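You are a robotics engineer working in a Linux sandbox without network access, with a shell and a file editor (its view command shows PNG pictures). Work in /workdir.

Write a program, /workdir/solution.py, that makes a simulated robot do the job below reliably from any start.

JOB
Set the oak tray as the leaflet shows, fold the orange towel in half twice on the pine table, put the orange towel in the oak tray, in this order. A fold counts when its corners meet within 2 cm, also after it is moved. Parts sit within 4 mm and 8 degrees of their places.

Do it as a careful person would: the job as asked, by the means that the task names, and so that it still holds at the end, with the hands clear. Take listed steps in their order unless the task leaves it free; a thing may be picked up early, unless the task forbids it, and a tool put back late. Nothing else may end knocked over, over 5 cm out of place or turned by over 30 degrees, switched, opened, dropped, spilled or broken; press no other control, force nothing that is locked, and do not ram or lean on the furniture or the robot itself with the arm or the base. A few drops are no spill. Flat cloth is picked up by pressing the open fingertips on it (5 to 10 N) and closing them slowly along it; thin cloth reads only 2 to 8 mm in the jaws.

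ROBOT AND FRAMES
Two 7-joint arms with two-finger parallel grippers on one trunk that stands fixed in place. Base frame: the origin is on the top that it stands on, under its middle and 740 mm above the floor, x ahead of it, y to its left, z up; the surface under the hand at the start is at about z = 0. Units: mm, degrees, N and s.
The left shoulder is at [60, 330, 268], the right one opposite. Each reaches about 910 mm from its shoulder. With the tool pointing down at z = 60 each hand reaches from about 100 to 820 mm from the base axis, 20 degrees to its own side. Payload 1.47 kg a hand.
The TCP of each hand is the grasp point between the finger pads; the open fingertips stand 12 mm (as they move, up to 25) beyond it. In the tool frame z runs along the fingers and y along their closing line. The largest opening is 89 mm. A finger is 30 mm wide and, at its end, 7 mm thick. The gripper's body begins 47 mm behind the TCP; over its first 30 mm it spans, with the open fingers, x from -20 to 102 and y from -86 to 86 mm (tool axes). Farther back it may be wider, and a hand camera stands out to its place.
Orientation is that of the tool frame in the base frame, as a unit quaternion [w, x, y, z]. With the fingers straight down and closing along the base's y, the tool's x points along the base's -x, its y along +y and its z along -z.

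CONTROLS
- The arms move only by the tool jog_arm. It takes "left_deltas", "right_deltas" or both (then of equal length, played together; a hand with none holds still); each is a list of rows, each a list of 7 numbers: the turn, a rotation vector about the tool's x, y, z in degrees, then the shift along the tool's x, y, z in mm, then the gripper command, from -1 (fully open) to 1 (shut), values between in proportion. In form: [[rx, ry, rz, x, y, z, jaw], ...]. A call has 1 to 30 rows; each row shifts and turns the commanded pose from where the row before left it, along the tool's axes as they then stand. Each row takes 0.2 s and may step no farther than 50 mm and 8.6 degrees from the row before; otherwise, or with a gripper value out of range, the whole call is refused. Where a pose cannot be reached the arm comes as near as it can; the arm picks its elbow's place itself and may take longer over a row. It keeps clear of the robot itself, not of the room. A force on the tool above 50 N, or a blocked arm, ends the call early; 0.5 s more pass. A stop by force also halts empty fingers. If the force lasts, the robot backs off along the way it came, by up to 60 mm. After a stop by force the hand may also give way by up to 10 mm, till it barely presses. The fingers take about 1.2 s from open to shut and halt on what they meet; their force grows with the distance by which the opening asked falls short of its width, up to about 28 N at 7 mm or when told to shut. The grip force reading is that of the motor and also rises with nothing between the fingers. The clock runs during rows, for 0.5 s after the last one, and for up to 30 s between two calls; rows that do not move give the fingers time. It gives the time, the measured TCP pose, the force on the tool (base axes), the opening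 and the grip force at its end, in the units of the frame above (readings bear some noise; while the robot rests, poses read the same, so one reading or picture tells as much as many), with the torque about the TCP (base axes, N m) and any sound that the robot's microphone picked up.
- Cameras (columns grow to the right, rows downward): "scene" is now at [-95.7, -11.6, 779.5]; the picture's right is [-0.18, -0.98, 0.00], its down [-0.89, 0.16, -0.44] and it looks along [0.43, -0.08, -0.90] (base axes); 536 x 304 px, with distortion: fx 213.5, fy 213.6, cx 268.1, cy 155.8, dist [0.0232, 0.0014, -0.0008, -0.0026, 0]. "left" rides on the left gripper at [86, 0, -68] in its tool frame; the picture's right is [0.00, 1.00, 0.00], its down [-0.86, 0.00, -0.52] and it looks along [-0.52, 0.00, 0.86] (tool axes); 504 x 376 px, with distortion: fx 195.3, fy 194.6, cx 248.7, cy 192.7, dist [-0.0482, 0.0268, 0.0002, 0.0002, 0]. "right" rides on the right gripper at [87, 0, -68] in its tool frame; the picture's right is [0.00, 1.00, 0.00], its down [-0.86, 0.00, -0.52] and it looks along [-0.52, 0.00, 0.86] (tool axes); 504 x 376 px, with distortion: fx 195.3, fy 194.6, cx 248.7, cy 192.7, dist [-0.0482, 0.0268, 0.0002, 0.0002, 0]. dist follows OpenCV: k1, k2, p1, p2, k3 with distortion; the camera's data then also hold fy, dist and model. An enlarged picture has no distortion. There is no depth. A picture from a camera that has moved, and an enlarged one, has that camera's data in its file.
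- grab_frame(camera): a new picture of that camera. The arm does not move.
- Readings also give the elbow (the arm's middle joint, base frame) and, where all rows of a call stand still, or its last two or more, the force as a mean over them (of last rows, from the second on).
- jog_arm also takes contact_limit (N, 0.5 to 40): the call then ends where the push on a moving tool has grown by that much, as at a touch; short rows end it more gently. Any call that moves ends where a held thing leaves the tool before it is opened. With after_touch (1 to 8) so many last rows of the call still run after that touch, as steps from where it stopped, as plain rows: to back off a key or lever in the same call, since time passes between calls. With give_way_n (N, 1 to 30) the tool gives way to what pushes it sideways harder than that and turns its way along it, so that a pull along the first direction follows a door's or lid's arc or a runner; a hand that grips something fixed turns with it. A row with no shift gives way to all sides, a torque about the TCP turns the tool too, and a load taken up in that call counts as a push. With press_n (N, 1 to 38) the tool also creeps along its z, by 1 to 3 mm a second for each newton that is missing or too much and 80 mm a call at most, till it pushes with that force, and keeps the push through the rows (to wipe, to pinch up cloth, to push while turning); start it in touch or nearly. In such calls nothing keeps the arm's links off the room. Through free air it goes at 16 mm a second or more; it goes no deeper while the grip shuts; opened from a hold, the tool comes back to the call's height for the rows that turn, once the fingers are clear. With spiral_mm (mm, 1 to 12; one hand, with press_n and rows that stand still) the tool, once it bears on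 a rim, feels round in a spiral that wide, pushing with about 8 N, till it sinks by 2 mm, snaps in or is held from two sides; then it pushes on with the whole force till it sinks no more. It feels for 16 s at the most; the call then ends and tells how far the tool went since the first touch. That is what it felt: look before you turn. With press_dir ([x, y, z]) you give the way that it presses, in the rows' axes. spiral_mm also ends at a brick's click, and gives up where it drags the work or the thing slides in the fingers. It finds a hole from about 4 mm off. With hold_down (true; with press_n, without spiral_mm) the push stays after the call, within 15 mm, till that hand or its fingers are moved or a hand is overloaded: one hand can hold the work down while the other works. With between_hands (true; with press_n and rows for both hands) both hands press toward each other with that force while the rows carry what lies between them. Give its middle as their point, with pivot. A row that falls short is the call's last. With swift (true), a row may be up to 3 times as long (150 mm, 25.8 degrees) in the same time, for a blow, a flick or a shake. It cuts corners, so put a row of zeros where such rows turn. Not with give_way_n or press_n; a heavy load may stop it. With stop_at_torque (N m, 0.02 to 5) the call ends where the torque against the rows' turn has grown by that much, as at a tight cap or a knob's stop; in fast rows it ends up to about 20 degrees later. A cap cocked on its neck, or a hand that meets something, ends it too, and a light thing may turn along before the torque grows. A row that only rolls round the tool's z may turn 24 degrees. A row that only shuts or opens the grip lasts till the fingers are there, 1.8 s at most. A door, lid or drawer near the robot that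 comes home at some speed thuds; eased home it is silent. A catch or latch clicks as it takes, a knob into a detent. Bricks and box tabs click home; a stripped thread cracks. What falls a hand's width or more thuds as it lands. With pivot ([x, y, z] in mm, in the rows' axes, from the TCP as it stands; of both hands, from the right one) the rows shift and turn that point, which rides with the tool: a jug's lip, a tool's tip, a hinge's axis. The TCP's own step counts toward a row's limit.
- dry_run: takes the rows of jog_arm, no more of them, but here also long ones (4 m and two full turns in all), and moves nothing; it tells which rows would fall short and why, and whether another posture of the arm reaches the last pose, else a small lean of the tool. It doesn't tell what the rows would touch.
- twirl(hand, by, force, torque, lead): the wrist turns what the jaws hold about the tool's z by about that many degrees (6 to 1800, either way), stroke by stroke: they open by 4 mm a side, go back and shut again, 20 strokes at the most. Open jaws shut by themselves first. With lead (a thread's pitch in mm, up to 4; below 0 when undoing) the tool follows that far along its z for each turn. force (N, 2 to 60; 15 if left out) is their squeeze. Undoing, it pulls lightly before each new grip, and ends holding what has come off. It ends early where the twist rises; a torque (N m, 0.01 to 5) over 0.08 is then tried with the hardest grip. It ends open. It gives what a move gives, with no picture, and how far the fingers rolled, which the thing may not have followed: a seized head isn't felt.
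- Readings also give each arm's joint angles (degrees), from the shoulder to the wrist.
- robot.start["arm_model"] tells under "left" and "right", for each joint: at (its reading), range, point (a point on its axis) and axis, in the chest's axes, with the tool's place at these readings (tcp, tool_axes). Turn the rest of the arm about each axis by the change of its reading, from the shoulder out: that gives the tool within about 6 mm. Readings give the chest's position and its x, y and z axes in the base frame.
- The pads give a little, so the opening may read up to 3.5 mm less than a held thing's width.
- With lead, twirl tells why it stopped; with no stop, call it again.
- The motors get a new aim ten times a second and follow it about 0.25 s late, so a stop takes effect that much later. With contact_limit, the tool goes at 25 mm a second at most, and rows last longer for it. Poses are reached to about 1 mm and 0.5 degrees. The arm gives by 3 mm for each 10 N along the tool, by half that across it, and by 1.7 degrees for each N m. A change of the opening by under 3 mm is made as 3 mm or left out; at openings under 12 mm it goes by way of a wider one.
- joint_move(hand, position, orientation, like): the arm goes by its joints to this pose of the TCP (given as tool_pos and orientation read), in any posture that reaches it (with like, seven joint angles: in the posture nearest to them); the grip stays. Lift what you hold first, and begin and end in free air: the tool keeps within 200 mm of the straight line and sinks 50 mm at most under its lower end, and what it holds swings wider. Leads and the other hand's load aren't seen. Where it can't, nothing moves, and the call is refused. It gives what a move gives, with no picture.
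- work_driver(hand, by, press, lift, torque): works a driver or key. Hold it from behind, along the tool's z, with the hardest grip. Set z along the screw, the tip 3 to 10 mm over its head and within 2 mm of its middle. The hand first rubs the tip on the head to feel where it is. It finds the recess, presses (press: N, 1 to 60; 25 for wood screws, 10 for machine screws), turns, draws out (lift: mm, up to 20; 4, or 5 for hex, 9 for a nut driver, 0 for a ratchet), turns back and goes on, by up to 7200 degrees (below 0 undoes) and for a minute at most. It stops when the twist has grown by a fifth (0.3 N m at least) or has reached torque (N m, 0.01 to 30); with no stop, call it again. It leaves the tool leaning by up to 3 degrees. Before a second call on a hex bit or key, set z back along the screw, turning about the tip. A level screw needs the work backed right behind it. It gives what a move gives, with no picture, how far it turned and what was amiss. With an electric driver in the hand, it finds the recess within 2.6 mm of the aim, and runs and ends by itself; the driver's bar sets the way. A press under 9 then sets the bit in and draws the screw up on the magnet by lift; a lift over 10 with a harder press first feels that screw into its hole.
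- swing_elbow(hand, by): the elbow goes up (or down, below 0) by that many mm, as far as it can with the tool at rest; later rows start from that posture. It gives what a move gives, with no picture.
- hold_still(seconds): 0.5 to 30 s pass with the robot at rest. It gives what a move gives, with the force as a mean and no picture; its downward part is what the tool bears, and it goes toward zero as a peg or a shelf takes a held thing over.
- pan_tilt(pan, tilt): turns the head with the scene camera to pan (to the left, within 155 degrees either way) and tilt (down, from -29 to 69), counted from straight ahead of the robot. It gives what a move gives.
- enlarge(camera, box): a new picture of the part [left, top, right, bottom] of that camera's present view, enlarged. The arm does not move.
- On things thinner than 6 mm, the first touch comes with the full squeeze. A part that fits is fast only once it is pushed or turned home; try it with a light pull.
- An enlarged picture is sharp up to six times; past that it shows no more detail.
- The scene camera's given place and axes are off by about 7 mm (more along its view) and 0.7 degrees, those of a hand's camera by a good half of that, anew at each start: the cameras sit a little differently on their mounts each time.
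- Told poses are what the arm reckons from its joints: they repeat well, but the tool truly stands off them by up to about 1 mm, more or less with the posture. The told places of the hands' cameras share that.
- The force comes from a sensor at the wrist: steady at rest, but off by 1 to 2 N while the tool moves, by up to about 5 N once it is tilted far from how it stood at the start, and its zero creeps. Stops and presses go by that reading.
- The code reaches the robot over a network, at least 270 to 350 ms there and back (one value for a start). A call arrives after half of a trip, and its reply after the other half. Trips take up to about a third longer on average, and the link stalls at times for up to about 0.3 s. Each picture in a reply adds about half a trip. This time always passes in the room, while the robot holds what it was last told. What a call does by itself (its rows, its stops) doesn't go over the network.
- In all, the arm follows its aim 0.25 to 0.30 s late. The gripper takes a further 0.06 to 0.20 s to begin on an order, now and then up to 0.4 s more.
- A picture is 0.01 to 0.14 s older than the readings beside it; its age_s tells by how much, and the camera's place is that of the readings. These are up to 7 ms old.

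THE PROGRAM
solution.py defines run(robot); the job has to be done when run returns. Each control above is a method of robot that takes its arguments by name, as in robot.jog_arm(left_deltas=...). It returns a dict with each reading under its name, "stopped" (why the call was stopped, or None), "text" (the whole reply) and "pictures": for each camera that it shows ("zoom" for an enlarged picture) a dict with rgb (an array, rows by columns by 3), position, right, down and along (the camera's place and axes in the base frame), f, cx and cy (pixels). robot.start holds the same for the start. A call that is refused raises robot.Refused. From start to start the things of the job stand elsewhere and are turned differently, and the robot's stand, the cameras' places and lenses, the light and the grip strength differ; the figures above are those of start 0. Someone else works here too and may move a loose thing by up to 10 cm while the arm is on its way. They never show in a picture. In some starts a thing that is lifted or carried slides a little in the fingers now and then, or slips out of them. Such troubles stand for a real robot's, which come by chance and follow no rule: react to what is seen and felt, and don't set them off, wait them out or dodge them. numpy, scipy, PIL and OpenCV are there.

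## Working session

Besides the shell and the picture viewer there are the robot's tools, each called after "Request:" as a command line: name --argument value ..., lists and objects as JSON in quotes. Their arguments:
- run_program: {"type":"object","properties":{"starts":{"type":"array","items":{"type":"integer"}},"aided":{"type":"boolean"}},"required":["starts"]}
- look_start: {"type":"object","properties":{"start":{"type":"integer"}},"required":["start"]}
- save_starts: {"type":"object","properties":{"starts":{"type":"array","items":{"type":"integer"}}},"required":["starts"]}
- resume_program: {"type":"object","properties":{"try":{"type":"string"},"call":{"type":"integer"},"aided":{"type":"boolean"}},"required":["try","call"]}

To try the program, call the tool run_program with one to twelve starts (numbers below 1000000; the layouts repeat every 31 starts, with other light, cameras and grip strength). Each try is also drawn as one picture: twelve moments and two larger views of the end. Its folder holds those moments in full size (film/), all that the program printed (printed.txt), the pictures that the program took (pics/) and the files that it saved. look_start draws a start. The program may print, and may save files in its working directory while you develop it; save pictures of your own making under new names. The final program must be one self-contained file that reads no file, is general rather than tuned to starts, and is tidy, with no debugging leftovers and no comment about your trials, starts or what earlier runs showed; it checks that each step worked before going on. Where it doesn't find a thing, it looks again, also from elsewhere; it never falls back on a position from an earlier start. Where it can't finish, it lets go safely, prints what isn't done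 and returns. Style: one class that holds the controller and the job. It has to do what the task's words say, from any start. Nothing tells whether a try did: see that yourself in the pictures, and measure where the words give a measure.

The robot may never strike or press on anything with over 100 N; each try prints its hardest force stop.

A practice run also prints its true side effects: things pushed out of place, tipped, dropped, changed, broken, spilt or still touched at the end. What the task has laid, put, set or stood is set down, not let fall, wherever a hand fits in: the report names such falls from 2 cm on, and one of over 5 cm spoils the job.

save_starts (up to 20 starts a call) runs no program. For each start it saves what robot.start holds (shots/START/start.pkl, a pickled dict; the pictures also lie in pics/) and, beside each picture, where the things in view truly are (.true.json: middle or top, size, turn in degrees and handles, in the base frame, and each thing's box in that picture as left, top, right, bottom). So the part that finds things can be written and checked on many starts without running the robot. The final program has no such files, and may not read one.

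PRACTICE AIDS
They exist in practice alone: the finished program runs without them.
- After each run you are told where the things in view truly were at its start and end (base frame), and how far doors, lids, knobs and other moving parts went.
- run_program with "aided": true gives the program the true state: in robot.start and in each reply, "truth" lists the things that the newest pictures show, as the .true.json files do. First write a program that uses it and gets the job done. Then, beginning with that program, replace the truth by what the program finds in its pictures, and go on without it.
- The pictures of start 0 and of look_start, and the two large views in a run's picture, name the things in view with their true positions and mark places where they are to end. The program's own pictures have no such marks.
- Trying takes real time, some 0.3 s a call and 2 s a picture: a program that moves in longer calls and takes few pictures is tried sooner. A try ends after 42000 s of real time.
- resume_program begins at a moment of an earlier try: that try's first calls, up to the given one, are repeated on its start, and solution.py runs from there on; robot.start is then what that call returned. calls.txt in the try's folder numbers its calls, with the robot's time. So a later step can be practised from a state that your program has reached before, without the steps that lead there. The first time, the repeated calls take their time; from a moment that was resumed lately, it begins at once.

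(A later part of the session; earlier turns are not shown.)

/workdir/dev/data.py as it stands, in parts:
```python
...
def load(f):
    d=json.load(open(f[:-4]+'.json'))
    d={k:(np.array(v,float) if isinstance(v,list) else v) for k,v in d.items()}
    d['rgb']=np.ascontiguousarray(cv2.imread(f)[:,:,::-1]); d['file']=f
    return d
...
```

```bash
cd /workdir; cat src/6_towel.py; cat dev/m_x.py; cat dev/x.sh dev/xs.sh dev/mk.sh dev/trace.py
```

```text
    # ------------------------------------------------------------ handling the towel

    def lane(self):
        """The y from which the table is free for the towel, to the left of the tray."""
        return placed(self.where["tray"], SHAPES["tray"].points)[:, 1].max() + 62

    def look_down(self, hand, middle, z):
        """Two views of a spot, from opposite sides."""
        out = bearing(middle - SHOULDER[hand]) / 2
        headings = sorted((out - 80, out + 80), key=lambda heading: abs(heading - self.here(hand)[3]))
        path = [(at(middle, z) + 0.1 * z * toward(heading), attitude(heading)) for heading in headings]
        self.rise(hand, 150)
        self.opening[hand] = FULL_OPEN
        self.ready(hand, path)
        views = [self.look(hand)]
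        self.move(hand, path[1])
        return views + [self.look(hand)]

    def see_towel(self, aside, height, z=300):
        """The outline of the towel, seen from above its middle; that is expected so far aside in the lane."""
        self.park("right")
        lane = self.lane()
        for middle in ((565, lane + aside, 0), (520, lane + 80, 0), (520, lane + 380, 0)):
            with contextlib.suppress(Setback):
                for _ in range(2):
                    over = np.clip(middle, [430, lane + 60, 0], [620, 450, 0])
                    outline = Outline(self.look_down("left", over, z), height, self.bare_table())
                    self.cloth, middle = outline.inside, outline.middle
                    if norm(middle - over) < 110:
                        break
                return outline
        raise Setback("the towel is not to be found")

    def pinch(self, spots, width, least, then):
        """Presses the open fingertips on the cloth at each hand's point and heading, shuts them and lifts a little."""
        poses = {}
        for hand, (point, heading) in spots.items():
            self.rise(hand, 100)
            self.opening[hand] = width
            leaning = [spot(point, attitude(heading, lean, heading), 0) for lean in (0, 12, -12, 24, -24)]
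            paths = [[raised(pose, 90), pose, raised(pose, 90), *then[hand]] for pose in leaning]
            path = max(paths, key=lambda path: min(self.plan(hand, path)[0], 6))
            self.ready(hand, path)
            poses[hand] = path[1]
        self.follow({hand: [raised(pose, spots[hand][0][2] + 1)] for hand, pose in poses.items()}, step=30)
        jaws = np.r_[[self.jaw(hand)] * 5, np.linspace(self.jaw(hand), 1, 7)]
        self.call("jog_arm", **{hand + "_deltas": [[0] * 6 + [jaw] for jaw in jaws.tolist()] for hand in spots}, press_n=6)
        self.grip(spots, 0)
        self.follow({hand: [raised(pose, 25)] for hand, pose in poses.items()}, step=15)
        if min(map(self.width, spots)) < least:
            raise Setback("the jaws did not get the towel")

    def sweep(self, hand, y, heading, stops):
        """A path of the fingertips by x, height and lean; the right hand, which reaches across, leans more."""
        share, lean_to = (1, 33) if hand == "right" else (0.75, 0)
        return [spot([x, y], attitude(heading * SIDE[hand], share * lean, lean_to), z) for x, z, lean in stops]

    def over_edge(self, hand, y, heading, drop, end):
        """The way out over the table's far edge with a hanging cloth, down, and back, which draws it out flat."""
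        return self.sweep(hand, y, heading, ((FAR_EDGE - 90, drop + 50, 42), (FAR_EDGE + 20, drop + 20, 47),
                                             (FAR_EDGE + 22, 50, 47), (FAR_EDGE - 50, 20, 42), (end, 10, 22)))

    def leave(self, hands, width):
        """Lets go of a cloth that was drawn toward the robot, and backs away from it."""
        self.grip(hands, width)
        paths = {}
        for hand in hands:
            position, axes = self.pose(hand)
            paths[hand] = [(position + [-12, -6 * SIDE[hand] * (len(hands) - 1), 18], axes), (position + [20, 0, 130], axes)]
        self.follow(paths)

    def see_tail(self, near):
        """The lowest corner of the hanging towel, by the right hand from the side."""
        views = []
        for aside in (70, -35):
            position = at(near + aside * SIDEWAYS[:, 1] - 150 * SIDEWAYS[:, 2], max(near[2], 150))
            self.move("right", (position, SIDEWAYS))
            views.append(self.look("right"))
        tail, miss = lowest_corner(views)
        if miss > 20 or norm((tail - near)[:2]) > 150 or not 70 < tail[2] < 240:
            raise Setback("the towel does not hang by a corner")
        return tail

    def diagonal(self, span):
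        """The way to lay the towel down by its diagonal: slantwise, so that the other corners trail behind."""
        stops = ((420, 228, 33), (450, 188, 33), (620, 112, 38), (700, 25, 42))
        return {hand: self.sweep(hand, -30 + 0.9 * apart, 70, [(430, 320, 33)]) + self.sweep(hand, self.lane() + apart, 70, stops)
                for hand, apart in (("left", span), ("right", 0))}

    def take_diagonal(self, outline):
        """Lifts the towel by a corner and catches the opposite one, which hangs lowest. Gives their distance."""
        y, heading = self.lane(), -105
        top = np.array([535, max(y + 60, 40), 610])
        tail = at(top - [15, 50, 0], 150)
        point, inward, _ = min(outline.tips(), key=lambda tip: abs(tip[2] - 70) + 0.5 * tip[0] @ toward(30))
        self.pinch({"left": (at(point + 4 * toward(inward), 4), inward)}, 46, 1,
                   {"left": [(top, attitude(heading, 35, -20)), *self.diagonal(450)["left"]]})
        self.move("left", raised(self.pose("left"), 190), (top, attitude(heading, 35, -20)), step=40)
        self.opening["right"] = FULL_OPEN
        self.ready("right", [(at(tail - 150 * SIDEWAYS[:, 2], 190), SIDEWAYS), (tail, SIDEWAYS), self.diagonal(0)["right"][0]])
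        for _ in range(7):
            near, tail = tail, self.see_tail(tail)
            held = placed(self.pose("left"), 20 * UP)
            side = wrap(bearing(tail - held) + 75)
            turn = np.clip(heading + np.clip(side, -25, 25) - side, -185, 10) - heading
            if abs(turn) > 25 and norm((tail - held)[:2]) > 30:
                heading += turn
                self.move("left", (top, attitude(heading, 35, -20)))
                self.call("hold_still", seconds=1)
                tail = at(held, 0) + rot(UP * turn) @ (tail - at(held, 0))
            elif norm(tail - near) < 45:
                catch = tail + 6 * UP - 14 * SIDEWAYS[:, 2]
                self.move("right", (catch - 70 * SIDEWAYS[:, 2], SIDEWAYS), (catch, SIDEWAYS), step=25)
                self.grip(["right"], 0)
                if self.width("right") > 1:
                    return norm(held - tail)
                self.grip(["right"], FULL_OPEN)
                self.move("right", (catch - 100 * SIDEWAYS[:, 2], SIDEWAYS))
        raise Setback("the jaws did not get the hanging corner")

    def lay_diagonal(self, span):
        """Lays the towel down, folded along its diagonal. The right hand keeps its corner."""
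        paths = self.diagonal(span)
        self.follow({hand: path[:1] for hand, path in paths.items()}, step=35)
        self.ready("right", paths["right"] + self.over_edge("right", self.lane(), 45, 280, 450), sway=50)
        self.ready("left", paths["left"], sway=50)
        self.follow({hand: path[1:] for hand, path in paths.items()}, step=25)
        self.move("left", raised(self.pose("left"), -15))
        self.grip(["left"], 50)
        position, axes = self.pose("left")
        self.move("left", (position + [0, 25, 30], axes), (position + [-20, 25, 110], axes))

    def take_long_edge(self, span):
        """The left hand takes the corner that shares a long edge with the right's, and both draw the towel out."""
        expected = np.array([500, self.lane() + 0.67 * span, 0])
        outline = Outline(self.look_down("left", expected + 30 * AHEAD, 230), 4, self.bare_table())
        tips = [tip for tip in outline.tips() if norm(tip[0] - expected) < 100 and tip[2] < 112]
        if not tips:
            raise Setback("the towel's next corner does not show")
        point, inward, _ = min(tips, key=lambda tip: norm(tip[0] - expected))
        self.draw_flat({"left": (point, inward)})

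    def draw_flat(self, corners):
        """Takes up the corners, pulls the long edge between the hands taut and draws the towel out flat."""
        y = self.lane()
        right, left = self.over_edge("right", y, 45, 280, 445), lambda far: self.over_edge("left", far, 45, 280, 445)
        self.pinch({hand: (at(point + 4 * toward(inward), 4), inward) for hand, (point, inward) in corners.items()}, 46, 1,
                   {"left": left(y + 390), "right": right})
        self.follow({"left": [raised(self.pose("left"), 70), left(y + 330)[0]],
                     "right": [raised(self.pose("right"), 75), right[0]]}, step=35)
        self.ready("right", right, sway=60)
        self.move("left", left(y + 425)[0], contact_limit=3.5)
        far = placed(self.pose("left"), 25 * UP)[1] - 8
        if not -60 < far - y - TOWEL[0] < 15:
            raise Setback("the hands do not hold the ends of a long edge")
        self.follow({"left": left(far), "right": right}, step=25)
        self.leave(SIDE, 45)

    def spread(self):
        """Gets the towel to lie open and flat, and gives its outline."""
        on_top = True
        for _ in range(12):
            outline = self.see_towel(195, 4)
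            frame, (length, breadth) = outline.frame(90)
            corners = {hand: tip[:2] for hand, side in SIDE.items() for tip in outline.tips()
                       if norm(tip[0] - placed(frame, [-side * length, breadth, 0])) < 25 and 80 < tip[2] < 105}
            if outline.area > 0.95 * np.prod(TOWEL) and outline.area > 0.92 * 4 * length * breadth:
                return outline
            try:
                if len(corners) == 2 and abs(2 * length - TOWEL[0]) < 20 and breadth > 0.4 * TOWEL[1] and not on_top:
                    on_top = True
                    self.draw_flat(corners)
                    continue
                span = self.take_diagonal(outline)
                self.lay_diagonal(span)
                on_top = not on_top
                if not on_top:
                    self.take_long_edge(span)
            except Setback as setback:
                print(f"Trying again: {setback}")
            self.put_towel_down()
        raise Setback("the towel does not lie flat")

    def fold_lengthwise(self, outline):
        """Lifts the flat towel by the middles of its short edges, so that it folds, and draws it onto the table."""
        frame, (length, _) = outline.frame(90)
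        ends = {hand: placed(frame, [-side * (length - 15), outline.section(frame, *sorted((-side * length, -side * 0.6 * length)))
                                     .mean() + self.B1, 4]) for hand, side in SIDE.items()}
        along, span = bearing(ends["left"] - ends["right"]), norm(ends["left"] - ends["right"])
        paths = {hand: self.over_edge(hand, self.lane() + 15 + (hand == "left") * (span + 4), 90, 140, 480) for hand in SIDE}
        self.pinch({hand: (ends[hand], along + 180 * (hand == "left")) for hand in SIDE}, 60, 1.5, paths)
        self.follow({hand: [raised(self.pose(hand), 70), *path] for hand, path in paths.items()}, step=25)
        self.leave(SIDE, 40)

    def fold_across(self, outline):
        """Lifts the strip by its middle, so that it folds again, and draws it onto the table."""
        frame, (length, breadth) = outline.frame(90)
        across = frame[0], frame[1] @ rot(UP * -90)
        point = placed(across, [breadth - 55, outline.section(across, -0.8 * breadth, 0.8 * breadth).mean() + self.B2, 10])
        path = self.over_edge("left", self.lane() + 90, 90, 200, 490)
        self.pinch({"left": (point, bearing(across[1][:, 0]))}, 65, 6, {"left": path})
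        self.move("left", raised(self.pose("left"), 200), *path, step=25)
        self.leave(["left"], 40)

    def into_bay(self, side):
        """The way to draw the folded towel along the tray's bay: over the table's far edge, or along the table."""
        tray = self.where["tray"]
        middle, back = placed(tray, BAY_MIDDLE), tray[1][:, 1] * np.sign(tray[1][:2, 1].sum())
        if back[0] > 0.7:
            far = max(FAR_EDGE + 30 - middle[0], 180)
            stops = [(50, 310, 35), (far, 250, 42), (far, 60, 42)]
        else:
            stops = [(390, 225, 42), (380, 200, 42), (240, 130, 40)]
        return [spot(middle + behind * back, attitude(bearing(back) + 90 * side, lean, bearing(back)), z)
                for behind, z, lean in stops + [(120, 48, 35), (-40, 30, 28), (-88, 14, 22)]]

    def lay_in_tray(self, outline):
        """Takes the folded towel by its last fold, lifts it and draws it into the tray."""
        frame, (length, _) = outline.frame(0)
        side = 1 if abs(self.where["tray"][1][0, 1]) > 0.7 else -1
        point, heading = placed(frame, [12 - length, 0, 14]), bearing(frame[1][:, 0]) + 90 * side
        path = [spot(point + shift, attitude(heading, 28, 50), shift[2]) for shift in ([55, 0, 130], [70, -50, 280])]
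        path += self.into_bay(side)
        self.park("left")
        self.pinch({"right": (point, heading)}, 60, 4, {"right": path})
        self.move("right", *path, step=25)
        self.grip(["right"], 38)
        position, axes = self.pose("right")
        self.move("right", (position - 60 * axes[:, 2], axes), (at(position, 200), axes), step=25)

    def out_of_tray(self):
        """Brings the towel back from the tray to the table."""
        middle = placed(self.where["tray"], BAY_MIDDLE)
        heading = wrap(bearing(self.where["tray"][1][:, 0]) - 45, 180) + 45
        path = [spot(middle, attitude(heading), 290), self.sweep("right", self.lane() + 60, 80, [(560, 290, 25)])[0]]
        self.pinch({"right": (at(middle, 25), heading)}, 70, 1, {"right": path})
        self.move("right", *path, step=25)
        self.put_towel_down()

    def put_towel_down(self):
        """Lays down what the hands hold of the towel, so that a held corner stands out, and lets go."""
        hands, y = [hand for hand in SIDE if self.opening[hand] == 0], self.lane()
        holding = [hand for hand in hands if self.width(hand) > 1 and self.pose(hand)[0][2] > 70]
        stops = {"left": ((y + 220, 130), (y + 350, 12)), "right": ((y + 60, 130), (y + 30, 12))}
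        if holding:
            self.follow({hand: [self.sweep(hand, at_y, 80, [(580, z, 25)])[0] for at_y, z in stops[hand]] for hand in holding},
                        step=30)
        if hands:
            self.leave(hands, 50)
_S['max']=6
def rel(j,tag,cam='scene'):
    if cam: j.look(cam)
    k=_corners()[_S['order']]; say('RESULT',tag,int(max(norm(a-b) for a in k for b in k)),int(max(norm((a-b)[:2]) for a in k for b in k)),(k-k.mean(0)).round().astype(int),k.mean(0).astype(int))
def zoom(j,p,r=170):
    v=j.look('scene'); c=v.project(np.array(p,float)); s=r*213/norm(p-v.pose[0]); j.call('enlarge',camera='scene',box=np.int32(np.clip(np.r_[c-s,c+s],0,[535,303]*2)).tolist())
def draw2(j,b,lean):
    return [spot([x,j.lane()+y],attitude(t*b-90,l,t*b),z) for x,y,z,t,l in ((640,140,290,0,32),(750,140,270,0,35),(752,140,50,0,35),(680,140,20,0,32),(615,130,14,.25,26),(580,100,12,.7,lean),(560,55,10,1,lean))]
def scoop(j,nose,back,lean,w,depth,then):
    axes=attitude(back+90,lean,back); s=np.sign(axes[:,1]@toward(back))
    P=lambda d,dz=0:(at(nose+d*toward(back),2+7*np.sin(np.radians(lean))+dz)+s*w/2*axes[:,1]-tip_length(w)*axes[:,2],axes)
    j.rise('right',100); j.opening['right']=w; j.ready('right',[P(-25,90),P(-25),P(depth),P(depth,40),*then],least=-10); j.move('right',P(-25,15),step=30); j.move('right',P(-20),step=6); j.look('right'); j.move('right',P(depth),step=6); j.look('right'); say('force',j.last['right_force'])
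    j.call('jog_arm',right_deltas=[[0]*6+[float(x)] for x in np.linspace(j.jaw('right'),1,7)]); j.grip(['right'],0); j.look('right')
@guarded
def run(robot):
    j=boot(robot); y=j.lane(); o=j.see_towel(195,8); k=_corners(); _S['order']=sorted(range(4),key=lambda i:(k[i,1]>k[:,1].mean(),k[i,2]*(1 if k[i,1]<k[:,1].mean() else -1)))
    frame,(length,breadth)=o.frame(90); across=frame[0],frame[1]@rot(UP*-90)
    mid=o.section(across,-.8*breadth,.8*breadth).mean(); far=-o.section(frame,-30,30)[0]
    point=placed(across,[far-V['d'],mid,10]); path=draw2(j,V['b'],V['l2'])
    j.pinch({'left':(point,bearing(across[1][:,0]))},65,6,{'left':path})
    j.move('left',raised(j.pose('left'),170),*path,step=25); rel(j,'drawn')
    j.grip(['left'],40); p,a=j.pose('left'); j.move('left',(p-50*a[:,2]-8*toward(V['b']),a),(at(p,170),a),step=25)
    o=j.see_towel(140,18,200); rel(j,'fold2',0); say('top',_S['truth']['orange towel']['top_z'])
    frame,(length,b)=o.frame(V['b']); back=bearing(frame[1][:,0]); turned=frame[0],frame[1]@rot(UP*-90)
    e=-o.section(frame,-length+10,-length+60)[0]-V['e']; nose=placed(frame,[o.section(turned,e-8,e+8)[0],-e,0]); say('nose',nose,back,within(path[-1],nose))
    path=[spot(nose+sh,attitude(back+90,42,33),sh[2]) for sh in ([50,25,130],[70,-50,280])]+j.into_bay(1)
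    j.park('left'); scoop(j,nose,back,V['lean'],V['w'],V['depth'],path)
    j.move('right',*path[:4],step=25); rel(j,'hang'); say(j.width('right'))
    j.move('right',*path[4:],step=25); rel(j,'drawn')
    j.grip(['right'],38); p,a=j.pose('right'); j.move('right',(p-60*a[:,2],a),(at(p,200),a),step=25)
    W=j.look_down('right',placed(j.where['tray'],BAY_MIDDLE),200); Outline(W,22,norm(Outline.SPOTS-j.where['tray'][0])<260,.72); rel(j,'end',0)
#!/bin/bash
# x.sh RUN N 'dict'
cd /workdir; dev/mk.sh m_x $1 $2; echo "V=$3" >> solution.py
#!/bin/bash
cd /workdir; d=$(ls -d runs/* | tail -1); grep -v -E "TOWEL|outline" $d/say.txt | cut -c1-150; ls $d/pics/*.png | tail -12 | tr '\n' ' ' | sed "s#$d/pics/##g"
#!/bin/bash
# mk.sh MAIN [RUN N] : dev build = src + trace + main (+ the job's state at my call number N of RUN, for boot())
cd /workdir; rm -f tmp/v.png; cat src/[0-8]*.py dev/trace.py dev/$1.py > solution.py
python3 - $2 $3 >> solution.py <<'P'
import sys,pickle,zlib,base64
st=None
if len(sys.argv)>2:
    f=open(f'runs/{sys.argv[1]}/states.pkl','rb')
    while True:
        try: n,s=pickle.load(f)
        except EOFError: break
        if n>int(sys.argv[2]): break
    st=base64.b64encode(zlib.compress(pickle.dumps(s)))
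print('_STATE=',st)
P
python3 -m py_compile solution.py


# ---- dev-only tracing
import json, time, pickle, os, traceback
_N={'yellow':'yellow miniature','pink':'pink miniature','teal':'teal miniature','crock':'stoneware crock','cork':'wide cork','dish':'china dish','soap':'olive soap tablet','tray':'oak tray','board':'toiletries board','leaflet':'oak tray leaflet'}
_S={'job':None,'truth':{},'n':0,'depth':0}
def _f(a):
    if isinstance(a,tuple) and len(a)==2 and getattr(a[1],'shape',0)==(3,3): return f"({_f(a[0])} y{bearing(a[1][:,0]):.0f} t{angle_between(a[1][:,2],UP):.0f})"
    if isinstance(a,np.ndarray): return '['+','.join(_f(x) for x in a)+']' if a.size<13 else '..'
    if isinstance(a,(list,tuple)): return '['+','.join(_f(x) for x in a)+']' if len(a)<8 else '..'
    if isinstance(a,dict): return '{'+','.join(f'{k}:{_f(x)}' for k,x in a.items())+'}'
    if isinstance(a,(float,np.floating)): return ('%.2f'%a if abs(a)<1 else '%.1f'%a if abs(a)<30 else '%.0f'%a).replace('0.','.',int(abs(a)<1))
    return str(a) if isinstance(a,(str,int,bool,np.bool_,np.integer,type(None))) else '_'
def say(*a):
    with open('say.txt','a') as f: print(f"#{_S['n']}",*map(_f,a),file=f)
def _err(name,pose):
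    t=_S['truth'].get(_N[name])
    return t and ('err',(pose[0]-t['centre'])[:2+(name in PARTS)].round(1),'' if SHAPES[name].round else wrap(bearing(pose[1][:,0])-t['yaw'],90),t['tilt'])
def towel(tag=''):
    t=_S['truth'].get('orange towel')
    if t: k=np.array(t['own_corners']); say('TOWEL',tag,k.astype(int),t['lies_open'],'top',int(t['top_z']),'d',[int(norm(k[i]-k[j])) for i,j in ((0,1),(1,2),(2,3),(3,0),(0,2),(1,3))]); return k
_call=Job.call
def _logged(self,name,**kw):
    _S['job']=self
    try: r=_call(self,name,**kw)
    except self.robot.Refused as e: _S['n']+=1; say('REFUSED',name,str(e)[:200]); raise
    _S['n']+=1
    _S['truth'].update({t['name']:t for t in r.get('truth',[]) if 'top' not in t})
    with open('log.jsonl','a') as f: f.write(json.dumps({'call':name,'n':_S['n'],'camera':kw.get('camera'),'mount':self.mount,**{k:v for k,v in r.items() if k not in ('pictures','text')}},default=lambda a:a.tolist())+'\n')
    pickle.dump((_S['n'],dict({k:v for k,v in self.__dict__.items() if k not in ('robot','last','arms','lens')},cloth=np.int16(self.cloth[::3]),sheet=np.float32(self.arms['left'].leaflet))),open('states.pkl','ab'))
    extra=[l[:130] for l in r['text'].split('\n') if not l.startswith(('time_s','left_','right_','chest','head pan','taken','hardest','stops so')) and 'joints allow' not in l and 'times; it' not in l and 'as much as was asked' not in l]
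    if extra: say('TEXT',name,extra)
    if 'contact_limit' in kw and r['stopped'] or 'press_n' in kw: h='left' if 'left_deltas' in kw else 'right'; say('touch',h[0],str(r[h+'_tool_pos']),r[h+'_force'])
    return r
Job.call=_logged
def _wrap(owner,name,after):
    fn=owner[name] if isinstance(owner,dict) else getattr(owner,name,None)
    if fn is None: return
    def w(*a,**k):
        _S['depth']+=isinstance(owner,dict)
        try: r=fn(*a,**k)
        finally: _S['depth']-=isinstance(owner,dict)
        if not _S['depth']: after(r,*a)
        return r
    owner.__setitem__(name,w) if isinstance(owner,dict) else setattr(owner,name,w)
_name=lambda sh:[k for k,v in SHAPES.items() if v is sh][0]
def _draw(tag,sh,views,pose):
    v=views[-1]; im=v.rgb[:,:,::-1].copy(); im[v.clear==0]=im[v.clear==0]//4*3+np.uint8([60,0,0])
    for q in v.project(sh.outline(pose,v.pose[0],120)[0]): cv2.circle(im,tuple(int(x) for x in q*16),20,(0,0,255),-1,cv2.LINE_AA,4)
    cv2.imwrite(f"o{_S['n']:03d}_{tag}_{_name(sh)}.jpg",im)
for _k in ('search','locate'): _wrap(globals(),_k,lambda r,n,v,*a:(say('search' if len(v)>1 else 'refine',n,r[0],r[1],*(_err(n,r[1]) or ())),_draw('search',SHAPES[n],v,r[1])))
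_wrap(globals(),'refine',lambda r,sh,v,p,*a:(say('refine',_name(sh),r[0],r[1][0]-p[0],angle_between(r[1][1][:,2],p[1][:,2]),*(_err(_name(sh),r[1]) or ())),_draw('refine',sh,v,r[1])))
_wrap(globals(),'colour_vote',lambda r,c,v,p:len(p)==1 and r.mean()<.2 and say('vote',r.mean(),p.mean(1)[0]))
_wrap(globals(),'calibrate',lambda r,v:say('calib',r))
_wrap(Job,'choose',lambda r,s,n,*a:say('choose',n,r[0],compose(s.where[n],r[1]),r[2],compose(r[3],r[1])))
_wrap(Job,'grip',lambda r,s,hs,w:w==0 and say('grip',*[(h[0],s.width(h),s.last[h+'_gripper_force']) for h in hs]))
_wrap(Job,'seated',lambda r,s,n:say('seated',n,r,compose(inverse(s.seat(n)),s.where[n])))
_wrap(Job,'inspect_tray',lambda r,s:say('tray',s.where['tray'],*(_err('tray',s.where['tray']) or ())))
_ready=Job.ready
def _r(self,hand,path,sway=150,**k):
    room,p=self.plan(hand,path,sway)
    if room<6: say('TIGHT',hand,room,path[0])
    _ready(self,hand,path,sway,**k)
Job.ready=_r
_init=Setback.__init__
def _sb(self,m):
    say('SETBACK',m[:110]); _init(self,m); _S[m]=_S.get(m,0)+1
    if _S[m]>_S.get('max',2): raise RuntimeError('dev stop')
Setback.__init__=_sb
def save(j,tag): pickle.dump({k:v for k,v in j.__dict__.items() if k in ('mount','where','opening')},open(f"state_{tag}.pkl",'wb')); say('SAVED',tag)
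def guarded(main):
    def run(robot):
        try: main(robot)
        except Setback: pass
        except Exception: say('CRASH '+traceback.format_exc()[-500:] if 'dev stop' not in traceback.format_exc()[-12:] else 'DEV STOP')
    return run
def boot(robot):
    import base64,zlib
    robot.start['pictures']={h:robot.grab_frame(camera=h)['pictures'][h] for h in SIDE}; _S['n']+=2
    for h in SIDE: open('log.jsonl','a').write(json.dumps({'call':'grab_frame','n':1+(h=='right'),'camera':h,**{k:v for k,v in robot.start.items() if k.startswith(('left_','right_'))}})+'\n')
    j=Job(robot); j.look('scene')
    if _STATE:
        st=pickle.loads(zlib.decompress(base64.b64decode(_STATE)))
        for a in j.arms.values(): a.leaflet=st['sheet']
        j.__dict__.update(st)
    else:
        for n,full in _N.items():
            t=_S['truth'].get(full)
            if t: j.where[n]=(np.array(t['centre'])*[1,1,n in PARTS],rot(UP*(t['yaw']-90*(n in('board','leaflet')))))
    return j
def _corners():
    t=_S['truth'].get('orange towel'); return np.array(t['own_corners']) if t else np.zeros((4,3))
_oi=Outline.__init__
def _o(self,views,height,*a,**k):
    _oi(self,views,height,*a,**k); K=_corners(); lo=np.r_[self.points.min(0)[:2]-25]; hi=self.points.max(0)[:2]+25
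    G=np.stack(np.meshgrid(np.arange(hi[0],lo[0],-1.),np.arange(hi[1],lo[1],-1.),float(height),indexing='ij'),-1)[:,:,0]
    im=sample(views[-1].rgb,views[-1].project(G))[:,:,::-1].copy(); P=lambda p:np.int32((hi-p[...,:2])[...,::-1])
    cv2.polylines(im,[P(self.points)],True,(255,0,0),1)
    for i,c in enumerate(K): cv2.circle(im,tuple(P(c).tolist()),2,(0,160,0),-1); cv2.putText(im,str(i),tuple((P(c)+[3,-3]).tolist()),0,.4,(0,120,0),1)
    for p,d,an in self.tips(): cv2.line(im,tuple(P(p).tolist()),tuple(P(p+15*toward(d)).tolist()),(255,255,255),1)
    cv2.imwrite(f"c{_S['n']:03d}.jpg",im); f,h=self.frame(90)
    say('outline',int(self.area/100),2*h,f[0][:2],bearing(f[1][:,0]),'tips',[(int(an),int(norm(K[:,:2]-p[:2]).argmin()),(K[norm(K[:,:2]-p[:2]).argmin()]-p)[:2]@rot(UP*d)[:2,:2]) for p,d,an in self.tips()[:4]]); towel()
Outline.__init__=_o
def _tl(r,views):
    K=_corners(); say('tail',r[0],r[1],'err',r[0]-K[K[:,2].argmin()]); v=views[-1]; im=v.rgb[:,:,::-1].copy(); cv2.polylines(im,[cloth_patch(v.redness()*v.clear,.56)[1]],True,(255,0,0),1)
    cv2.circle(im,tuple(np.int32(v.project(r[0])).tolist()),3,(0,255,0),1); cv2.imwrite(f"t{_S['n']:03d}.jpg",im)
_wrap(globals(),'lowest_corner',_tl)
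_wrap(Job,'take_diagonal',lambda r,s,*a:towel('caught %d'%r))
def clear_table(j):
    j.survey(); j.level_camera(); T=_S['truth']
    for n in PARTS[:4]:
        if j.where[n][0][0]>372 and j.where[n][0][1]>j.lane()-50: j.set_part(n)
    j.park('right')
```

```bash
cd /workdir; cat src/5_tray.py src/3_arm.py; cat dev/m_t.py dev/m_tray.py dev/tw.sh dev/tr.sh
```

```text
    # ------------------------------------------------------------ setting the tray

    def seat(self, name):
        """The pose in which a part is to end."""
        if name in self.HOLDER:
            holder = self.where[self.HOLDER[name]]
            return holder[0] + self.SEAT_HEIGHT[name] * UP, rot(UP * bearing(holder[1][:, 0]))
        height = TRAY_FLOOR + SHAPES[name].rest_height(np.eye(3))
        return compose(self.where["tray"], (at(WELLS[name], height), np.eye(3)))

    def seated(self, name):
        off, turn = compose(inverse(self.seat(name)), self.where[name])
        aligned = SHAPES[name].round or abs(wrap(bearing(turn[:, 0]), 180)) < 6
        centred = norm(off[:2]) < (3 if name == "soap" else 5)
        down = abs(off[2]) < (4 if name in ("crock", "cork", "dish") else 10)
        return centred and aligned and down and angle_between(turn[:, 2], UP) < 7

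    def holds(self, name, pitches):
        """Ways to take a part: the tool's pose in the part's frame, and the part's width between the fingers."""
        shape, axes = SHAPES[name], self.where[name][1]
        level = bearing(axes[2]) if shape.round else 0
        for yaw, pitch in itertools.product(range(0, 360, 15 if shape.round else 90), pitches):
            tool = attitude(level + yaw) @ rot(LEFT * pitch)
            width = np.ptp(shape.points @ tool[:, 1])
            if width < 65 and abs(axes[2] @ tool[:, 1]) < (0.45 if axes[2, 2] > 0.7 else 0.2):
                yield (self.GRIP_HEIGHT[name] * UP - (tip_length(width) - 6) * tool[:, 2], tool), width

    def route(self, grasp, target):
        """Over a part, down to it, up over everything, across and down."""
        return [(at(grasp[0] - 50 * grasp[1][:, 2], 160), grasp[1]), (grasp[0] - 50 * grasp[1][:, 2], grasp[1]), grasp,
                (at(grasp[0], 150), grasp[1]), (at(target[0], 150), target[1]), target]

    def choose(self, name, hands, pitches, goals):
        """The hand, hold and goal with the most room for the fingers and the arm at both ends."""
        options = []
        for hold, width in self.holds(name, pitches):
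            grasp = compose(self.where[name], hold)
            gap = min(self.clearance(placed(grasp, hand_cloud(w)), [name]) for w in (width, width + 16))
            options.append((min(gap, 10) - abs(wrap(split(grasp[1])[0] - 20)) / 90, gap, hold, width, grasp))
        trials = []
        for merit, gap, hold, width, grasp in sorted(options, key=lambda option: -option[0])[:8]:
            ranked, cloud = [], hand_cloud(width + 12)
            for goal in goals:
                target = compose(goal, hold)
                end_gap = self.clearance(placed(target, cloud), [name, self.HOLDER.get(name)])
                turn = norm(rotvec(target[1] @ grasp[1].T))
                ranked.append((merit + min(end_gap, 10) - turn / 120, min(gap, end_gap), hold, width, grasp, goal))
            trials += sorted(ranked, key=lambda trial: -trial[0])[:8]
        best = None
        for _, gap, hold, width, grasp, goal in sorted(trials, key=lambda trial: -trial[0]):
            for hand in hands:
                if best is None or min(3 * gap, 8) > best[0]:
                    room = min(self.plan(hand, self.route(grasp, compose(goal, hold)))[0], 3 * gap, 8)
                    if best is None or room > best[0]:
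                        best = room, hand, hold, width, goal
        if best is None or best[0] < -6:
            raise Setback(f"there is no room to take the {name}")
        return best[1:]

    def fetch(self, name, hand, hold, width, goal):
        """Takes a part and brings it over its goal, no higher than the things in its way call for."""
        route = self.route(compose(self.where[name], hold), compose(goal, hold))
        self.park(other(hand))
        self.opening[hand] = width + 16
        self.ready(hand, route)
        for stage, care in zip(route[1:3], ({}, {"contact_limit": 5})):
            if not self.still_there(hand, name):
                raise Setback(f"the {name} has moved")
            if self.move(hand, stage, **care):
                raise Setback(f"the fingers met something on the way to the {name}")
        self.grip([hand], 0)
        if abs(self.width(hand) + 0.5 - width) > 5:
            raise Setback(f"the jaws did not get the {name}")
        self.held = name, hand, hold
        cloud = np.r_[hand_cloud(width), within(hold, SHAPES[name].points)]
        for height in range(int(max(route[2][0][2], route[5][0][2])) + 30, 200, 10):
            way = [(at(position, height), axes) for position, axes in route[3:5]]
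            poses = tracks({hand: coordinates(hand, way[0])}, {hand: way[1:]}, 15, 8)[hand]
            if self.clearance(np.concatenate([placed(pose, cloud) for pose in poses]), [name]) > 30:
                break
        self.move(hand, *way, step=30)

    def let_go(self, hand, extra=12):
        self.held = None
        self.grip([hand], self.width(hand) + extra)
        self.rise(hand, 160)
        self.opening[hand] = FULL_OPEN

    def free_spots(self, name):
        """Spots on the table that the right hand can reach, the clearest first."""
        spots = [p for p in box(range(420, 640, 20), range(-200, 240, 20), [5]) if norm((p - SHOULDER["right"])[:2]) < 660]
        spots.sort(key=lambda p: norm(p - [440, np.clip(self.where[name][0][1], 0, 160), 0]))
        return sorted(spots, key=lambda p: -min(self.clearance(p + ring(0, 25), [name], table=False), 20))

    def set_down(self, spot):
        """Lowers the held part onto the table, turned as it is."""
        name, hand, hold = self.held
        axes = self.where[name][1]
        target = compose((at(spot, SHAPES[name].rest_height(axes)), axes), hold)
        if norm((self.pose(hand)[0] - target[0])[:2]) > 20:
            self.rise(hand, 150)
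            self.ready(hand, [(at(target[0], 150), target[1]), target])
        self.move(hand, raised(target, 25), step=30)
        self.move(hand, raised(target, -6), contact_limit=3, step=3)
        self.let_go(hand, 20)

    def stand_up(self, name):
        """Stands a part upright on a free spot of the table, where the right hand can take it."""
        height = SHAPES[name].rest_height(np.eye(3))
        goals = [(at(spot, height), axes) for spot in self.free_spots(name)[:12:2] for axes in turned(45)]
        pitches = (0,) if self.where[name][1][2, 2] > 0.7 else (-65, -45, -35, 35, 45, 65)
        hand, hold, width, goal = self.choose(name, ("right", "left"), pitches, goals)
        self.fetch(name, hand, hold, width, goal)
        self.set_down(goal[0])

    def insert(self, name):
        """Takes an upright part and lowers it into its place, trying spots round about while it lands on a rim."""
        goals = [compose(self.seat(name), (np.zeros(3), axes)) for axes in turned(30 if SHAPES[name].round else 180)]
        hand, hold, width, goal = self.choose(name, ["right"], [0], goals)
        over_seat = compose(inverse(self.seat(name)), compose(goal, hold))
        self.fetch(name, hand, hold, width, goal)
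        if not self.still_there(hand, self.HOLDER.get(name, "tray")):
            self.inspect_tray()
        target = compose(self.seat(name), over_seat)
        self.move(hand, (at(target[0], self.pose(hand)[0][2]), target[1]), raised(target, 32), step=25)
        for radius, angle in [(0, 0), *itertools.product((3, 6), range(0, 360, 60))]:
            aim = target[0] + radius * toward(angle + 10 * radius), target[1]
            if radius:
                lifted = raised(self.pose(hand), 15)
                self.move(hand, lifted, (at(aim[0], lifted[0][2]), aim[1]), step=8)
            self.move(hand, raised(aim, -3), contact_limit=3, step=2.5)
            if self.pose(hand)[0][2] - target[0][2] > 4:
                self.press(hand, 8)
            if name in self.HOLDER or self.pose(hand)[0][2] - target[0][2] < 9.5:
                self.let_go(hand)
                self.where[name] = compose(aim, inverse(hold))
                return
        raise Setback(f"the {name} does not go in")

    def press_cork(self, hand):
        """Pushes the cork home with the shut fingertips, no harder than it takes."""
        position = self.where["cork"][0]
        home = spot(position, attitude(20), self.seat("crock")[0][2] + self.SEAT_HEIGHT["cork"] + 10.5)
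        self.opening[hand] = 8
        self.ready(hand, [raised(home, 70), home])
        self.move(hand, raised(home, 16), step=25)
        self.move(hand, raised(home, -3), contact_limit=3, step=2.5)
        for force in (12, 24, 36):
            self.press(hand, force)
            if self.pose(hand)[0][2] < home[0][2] + 1:
                break
        self.rise(hand, 150)
        self.opening[hand] = FULL_OPEN

    def level_camera(self):
        """The tray lies on the table, so the height at which it is seen is an error of the right camera's mount."""
        views = self.inspect("tray")
        seen = np.array([placed(fit_wells(view, self.where["tray"], WELLS.values(), True), at(WELLS["teal"], 0))
                         for view in views])
        errors = seen - at(seen.mean(0), 0)
        self.mount["right"][:3] -= np.mean([error @ view.told[1] for error, view in zip(errors, views)], 0)

    def inspect_tray(self):
        """Measures the tray, finely by its empty wells. The parts set in it go along if it has been moved."""
        before = self.where["tray"]
        views = self.inspect("tray")
        level = at(self.where["tray"][0], 0), self.where["tray"][1]
        wells = [well for name, well in WELLS.items() if name not in self.set]
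        first, second = (fit_wells(view, level, wells, False) if wells else level for view in views)
        self.where["tray"] = (first[0] + second[0]) / 2, rot(rotvec(second[1] @ first[1].T) / 2) @ first[1]
        if norm(self.where["tray"][0] - before[0]) > 8:
            for name in self.set:
                self.where[name] = compose(self.where["tray"], compose(inverse(before), self.where[name]))
        return views

    def check_tray(self):
        """Whether all parts show in their places; those that don't are to be set anew."""
        views = self.inspect_tray()
        for view in views:
            view.clear[:] = 1
        for name in set(self.set) - set(self.HOLDER.values()):
            points = placed(self.where[name], 0.9 * SHAPES[name].points)
            if colour_vote(SHAPES[name].colour, views, points[None]).mean() < 0.1:
                self.set.remove(name)
        return len(self.set) == len(PARTS)

    def make_room(self, name):
        """Measures the loose parts near a part anew, and moves one away that is close beside it."""
        gaps = {near: norm(self.where[near][0] - self.where[name][0]) for near in PARTS if near not in (name, *self.set)}
        for near in sorted(gaps, key=gaps.get)[:3]:
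            if gaps[near] < 160:
                self.inspect(near)
            if norm(self.where[near][0] - self.where[name][0]) < 60:
                return self.stand_up(near)

    def set_part(self, name):
        setbacks = pressed = 0
        for attempt in range(14):
            try:
                if setbacks >= 2:
                    setbacks = 0
                    self.make_room(name)
                if name in WELLS and attempt == 0:
                    self.inspect_tray()
                self.inspect(name)
                if name in WELLS and attempt and not self.seated(name):
                    self.inspect_tray()
                off, turn = compose(inverse(self.seat(name)), self.where[name])
                in_mouth = name == "cork" and norm(off[:2]) < 5 and turn[2, 2] > 0.97
                if in_mouth and not (pressed and self.seated(name)):
                    pressed += 1
                    self.press_cork("right")
                elif self.seated(name):
                    return self.set.append(name)
                elif turn[2, 2] < 0.7 or norm((self.where[name][0] - SHOULDER["right"])[:2]) > 690:
                    self.stand_up(name)
                else:
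                    self.insert(name)
            except Setback as setback:
                print(f"Trying again: {setback}")
                setbacks += 1
                self.free_hands()
        raise Setback(f"the {name} is not in its place")

    def free_hands(self):
        for free in self.free_spots(self.held[0])[:40:5] if self.held else ():
            with contextlib.suppress(Setback):
                if self.held:
                    self.set_down(free)
        for hand in SIDE:
            if self.opening[hand] < FULL_OPEN:
                self.let_go(hand, 12 * (self.opening[hand] == 0))

    def set_tray(self):
        self.level_camera()
        for _ in range(3):
            for name in PARTS:
                if name not in self.set:
                    self.set_part(name)
            if self.check_tray():
                return
        raise Setback("the parts do not stay in their places")


# ---------------------------------------------------------------- arm kinematics

class Arm:
    """One arm's kinematics, worked out for many postures (rows of joint angles) at once."""

    def __init__(self, hand, model):
        self.hand = hand
        self.zero, self.range, self.points, self.axes, self.tcp = (
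            np.array(model[key], float) for key in ("at", "range", "point", "axis", "tcp"))
        self.range[[3, 5], 0] = 25, 3  # a straighter elbow or wrist is too near its singularity
        self.range[1, 1] = 36  # beyond it the elbow can no longer be swung outward
        self.tool_axes = np.array(model["tool_axes"]).T
        self.leaflet = np.array([[0.0, 0.0, -1e4]])

    def forward(self, postures):
        turn, shift, points, axes = np.eye(3)[None].repeat(len(postures), 0), SHOULDER[self.hand] * UP, [], []
        for point, axis, change in zip(self.points, self.axes, (postures - self.zero).T):
            points.append(turn @ point + shift)
            axes.append(turn @ axis)
            turn = turn @ rot(change[:, None] * axis)
            shift = points[-1] - turn @ point
        return turn @ self.tcp + shift, turn @ self.tool_axes, np.stack(points, 1), np.stack(axes, 1)

    def reach(self, postures, pose, rounds):
        """The least joint changes toward a pose, as the robot's own controller makes them, and what is left."""
        postures = postures.copy()
        for _ in range(rounds):
            tcp, tool, points, axes = self.forward(postures)
            miss = np.c_[pose[0] - tcp, rotvec(pose[1] @ tool.transpose(0, 2, 1))]
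            rates = np.concatenate([np.radians(np.cross(axes, tcp[:, None] - points)), axes], 2)
            step = (rates @ np.linalg.solve(rates.transpose(0, 2, 1) @ rates + 1e-3 * np.eye(6), miss[..., None]))[..., 0]
            postures += step / np.maximum(1, abs(step).max(1, keepdims=True) / 25)
        return postures, abs(miss).max(1)

    def postures(self, pose):
        out = bearing(pose[0] - SHOULDER[self.hand])
        roll = SIDE[self.hand] * wrap(out - split(pose[1])[0])
        seeds = np.array([[first, second, 0.8 * wrap(SIDE[self.hand] * out - first), 100, fifth, 50, roll - fifth]
                          for first in range(10, 171, 10) for second in (-85, -35, 40) for fifth in (-80, 0, 80)], float)
        found, miss = self.reach(seeds, pose, 16)
        found = wrap(found[miss < 0.5])
        found = found[(found[:, 0] > 0) & (self.margin(found) > 0)]
        return found[np.unique(np.round(found / 4), axis=0, return_index=True)[1]]

    def room(self, postures):
        """The least margin to the leaflet or the table."""
        tcp, tool, points, axes = self.forward(postures)
        along, inward = SIDE[self.hand] * axes[:, 2], SIDE[self.hand] * axes[:, 1]
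        sheet = (self.leaflet - points[0, 0]).T
        a, b, c = along @ sheet, inward @ sheet, np.cross(along, inward) @ sheet
        upper_arm = np.sqrt((a - a.clip(0, 290)) ** 2 + (b - b.clip(0, 85)) ** 2 + c ** 2).min(1) - 62
        links = np.stack([points[:, 3], points[:, [3, 5]].mean(1), points[:, 5], points[:, 6] - 97 * tool[:, :, 2]], 1)
        forearm = norm(links[:, :, None] - self.leaflet).min((1, 2)) - 75
        wrist = norm((tcp - 130 * tool[:, :, 2])[:, None] - self.leaflet).min(1) - 50
        return np.min([upper_arm, forearm, wrist, links[..., 2].min(1) - 140], 0)

    def margin(self, postures):
        """The least margin to a joint's stop."""
        return np.minimum(postures - self.range[:, 0], self.range[:, 1] - postures).min(1)

    def rehearse(self, postures, poses):
        """The least room, and the least margin to a joint's stop, on the way through the poses from each posture."""
        margins = []
        for pose in poses:
            postures, miss = self.reach(postures, pose, 3)
            margins.append([self.room(postures), np.where(miss > 3, -miss - 20, self.margin(postures))])
        return np.min(margins, 0)


def coordinates(hand, pose, roll=0.0):
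    """A pose as position, heading and lean, the heading unwound to where the wrist can roll."""
    heading, lean = split(pose[1])
    middle = bearing(pose[0] - SHOULDER[hand]) - SIDE[hand] * roll
    return np.r_[pose[0], middle + wrap(heading - middle), lean]


def tracks(starts, paths, step, turn):
    """Each hand's path cut into small steps, the hands passing their waypoints together."""
    rows = {hand: [starts[hand]] for hand in paths}
    for goals in zip(*paths.values()):
        ends = {hand: coordinates(hand, goal) for hand, goal in zip(paths, goals)}
        gaps = [ends[hand] - rows[hand][-1] for hand in paths]
        count = int(max(max(norm(gap[:3]) / step, (abs(gap[3]) + norm(gap[4:])) / turn) for gap in gaps)) + 1
        for hand in paths:
            rows[hand] += list(np.linspace(rows[hand][-1], ends[hand], count + 1)[1:])
    return {hand: [(row[:3], rot(row[4:]) @ attitude(row[3])) for row in rows[hand]] for hand in paths}
_S['max']=6
def fine(j,tag,*more):
    k=_corners(); 
    if tag[-1]=='1':
        P=[(0,3),(1,2)]; P.sort(key=lambda p:k[p[0],1]); far=_S['far']
        say('RESULT',tag,*[(k[a]-k[b])*(1 if a in far else -1) for a,b in P],*more)
    else: say('RESULT',tag,max(norm(a-b) for a in k for b in k),(k-k.mean(0)*[1,1,0])[_S['order']].round().astype(int),*more)
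_lv=Job.leave
def _lw(self,hands,width):
    if _S.get('tag'): self.look('scene'); fine(self,'held'+_S.pop('tag'))
    _lv(self,hands,width)
Job.leave=_lw
@guarded
def run(robot):
    j = Job(robot); clear_table(j); say('CLEARED'); y=j.lane()
    for cycle in range(2):
        j.B1,j.B2=8*cycle,0
        try:
            o=j.spread(); k=_corners(); far=np.argsort(k[:,0])[2:].tolist(); _S['far']=far; _S['order']=sorted(range(4),key=lambda i:(k[i,1]>k[:,1].mean(),i in far)); say('FLAT')
            _S['tag']='1'; j.fold_lengthwise(o)
            o=j.see_towel(195,8); f,(l,b)=o.frame(90); fine(j,'fold1',np.ptp(o.section(f,-l,-.6*l)),np.ptp(o.section(f,.6*l,l)))
            _S['tag']='2'; j.fold_across(o); j.cloth=np.array([[570,y+100,0]])
            o=j.see_towel(100,12,200); fine(j,'fold2')
            j.lay_in_tray(o)
            V=j.look_down('right',placed(j.where['tray'],BAY_MIDDLE),200); Outline(V,15,norm(Outline.SPOTS-j.where['tray'][0])<260,.72)
            fine(j,'end',within(j.where['tray'],_S['truth']['orange towel']['corners'])[:,:2].astype(int)-BAY_MIDDLE[:2])
            if not cycle: j.out_of_tray(); j.cloth=np.array([[570,y+100,0]])
        except Setback:
            _S['tag']=''; j.put_towel_down()
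@guarded
def run(robot):
    j = Job(robot); j.survey(); j.set_tray(); j.park('right'); j.park('left'); j.look('scene'); save(j,'tray')
#!/bin/bash
# tw.sh RUN [starts] : towel lines
for d in /workdir/runs/$1_start${2:-*}; do echo "== ${d##*/}"; sed -n '/CLEARED/,$p' $d/say.txt | grep -vE "${3:-touch|CLEARED}" | cut -c1-${4:-150}; done
#!/bin/bash
# tr.sh RUN : the notable lines of a tray run
for d in /workdir/runs/$1_start*; do echo "== ${d##*/} $(tail -1 $d/say.txt | cut -c1-60)"; python3 - $d <<'P'
import sys,re
for l in open(sys.argv[1]+'/say.txt'):
    m=re.match(r'#(\d+) (search|refine) (\w+) (\S+).*err \[(\S+)\]',l); keep=True
    if m:
        e=max(abs(float(x)) for x in m[5].split(',')); keep=e>(8 if int(m[1])<25 else 3 if m[2]=='search' else 6) or int(m[1])>24 and float(m[4])<(.4 if m[2]=='search' else .33)
    elif re.search(r'calib|^#\d+ tray|seated \w+ True|choose|grip \[|touch|SAVED',l): keep=False
    elif 'vote' in l: keep=float(l.split()[2])<.15
    elif 'seated' in l:
        keep=max(abs(float(x)) for x in re.search(r'\(\[(\S+)\]',l)[1].split(',')[:2])<25
    if keep: print(l.rstrip()[:150])
P
done
```

```bash
cd /workdir; ls runs | tail -20; ls runs/050*/ runs/050*/pics; cat runs/050*/say.txt | cut -c1-200; python3 - <<'P'
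import json
for t in json.load(open('/workdir/shots/2/pics/000_scene.true.json')) if False else []: print(t)
P
ls shots/2 shots/2/pics
```

```text
042_start18
042_start2
042_start27
042_start3
042_start4
043_start15
043_start16
043_start18
043_start2
043_start27
043_start29
043_start3
043_start4
044_start2
045_start2
046_start2
047_start2
048_start2
049_start2
050_start2
runs/050_start2/:
c007.jpg
c022.jpg
c043.jpg
calls.txt
film
film.png
log.jsonl
pics
printed.txt
say.txt
solution.py
states.pkl

runs/050_start2/pics:
482_left.json
482_left.png
483_left.json
483_left.png
484_right.json
484_right.png
485_scene.json
485_scene.png
487_left.json
487_left.png
489_left.json
489_left.png
498_scene.json
498_scene.png
502_left.json
502_left.png
504_left.json
504_left.png
510_right.json
510_right.png
512_right.json
512_right.png
515_right.json
515_right.png
517_scene.json
517_scene.png
519_scene.json
519_scene.png
523_right.json
523_right.png
525_right.json
525_right.png
#7 outline 526 [395,151] [526,182] 89 tips [[95,0,[97,89]],[96,1,[95,-92]],[97,0,[-1.1,3.8]],[104,2,[-1.7,.65]]]
#7 TOWEL  [[584,377,3],[581,-17,3],[583,-14,17],[585,380,9]] .50 top 29 d [394,14,394,6,391,397]
#11 touch l [581.9, 178.7, 32.2] [1.1,.80,6.2]
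#12 grip [l,9.9,26.6]
#16 RESULT drawn 17 9 [[1,0,-3],[-1,-5,-8],[2,0,9],[-3,4,3]] [686,130,11]
#22 outline 263 [194,142] [573,120] 44 tips [[96,0,[97,92]],[97,2,[117,-134]],[99,1,[-2.9,.62]],[112,2,[218,28.9]]]
#22 TOWEL  [[685,137,14],[689,132,8],[686,127,3],[690,132,20]] .26 top 41 d [8,7,18,9,14,12]
#22 RESULT fold2 18 10 [[2,0,-3],[-2,-5,-8],[2,0,9],[-2,5,3]] [687,132,11]
#22 top 41
#22 nose [539,19.6,.00] 44 [-6.8,29.3,26.4]
#30 force [.50,-.10,-1.7]
#32 grip [r,12.0,25.9]
#35 RESULT hang 51 38 [[-4,-4,-11],[-20,-10,-7],[17,-1,28],[7,14,-9]] [780,-284,78]
#35 11.5
#37 RESULT drawn 48 48 [[10,3,0],[0,-6,-6],[-24,-12,4],[14,16,4]] [659,-296,15]
#43 outline 270 [205,150] [576,-226] 173 tips [[99,3,[93,-134]],[104,0,[93,73]],[117,1,[-4.3,1.9]],[122,3,[196,61]]]
#43 TOWEL  [[673,-281,19],[669,-294,15],[658,-303,9],[635,-309,18]] .26 top 48 d [14,15,25,47,28,37]
#43 RESULT end 47 47 [[10,3,0],[-1,-6,-6],[-24,-12,3],[14,16,4]] [658,-296,15]
shots/2:
pics
start.pkl

shots/2/pics:
000_left.json
000_left.png
000_left.true.json
000_right.json
000_right.png
000_right.true.json
000_scene.json
000_scene.png
000_scene.true.json
```

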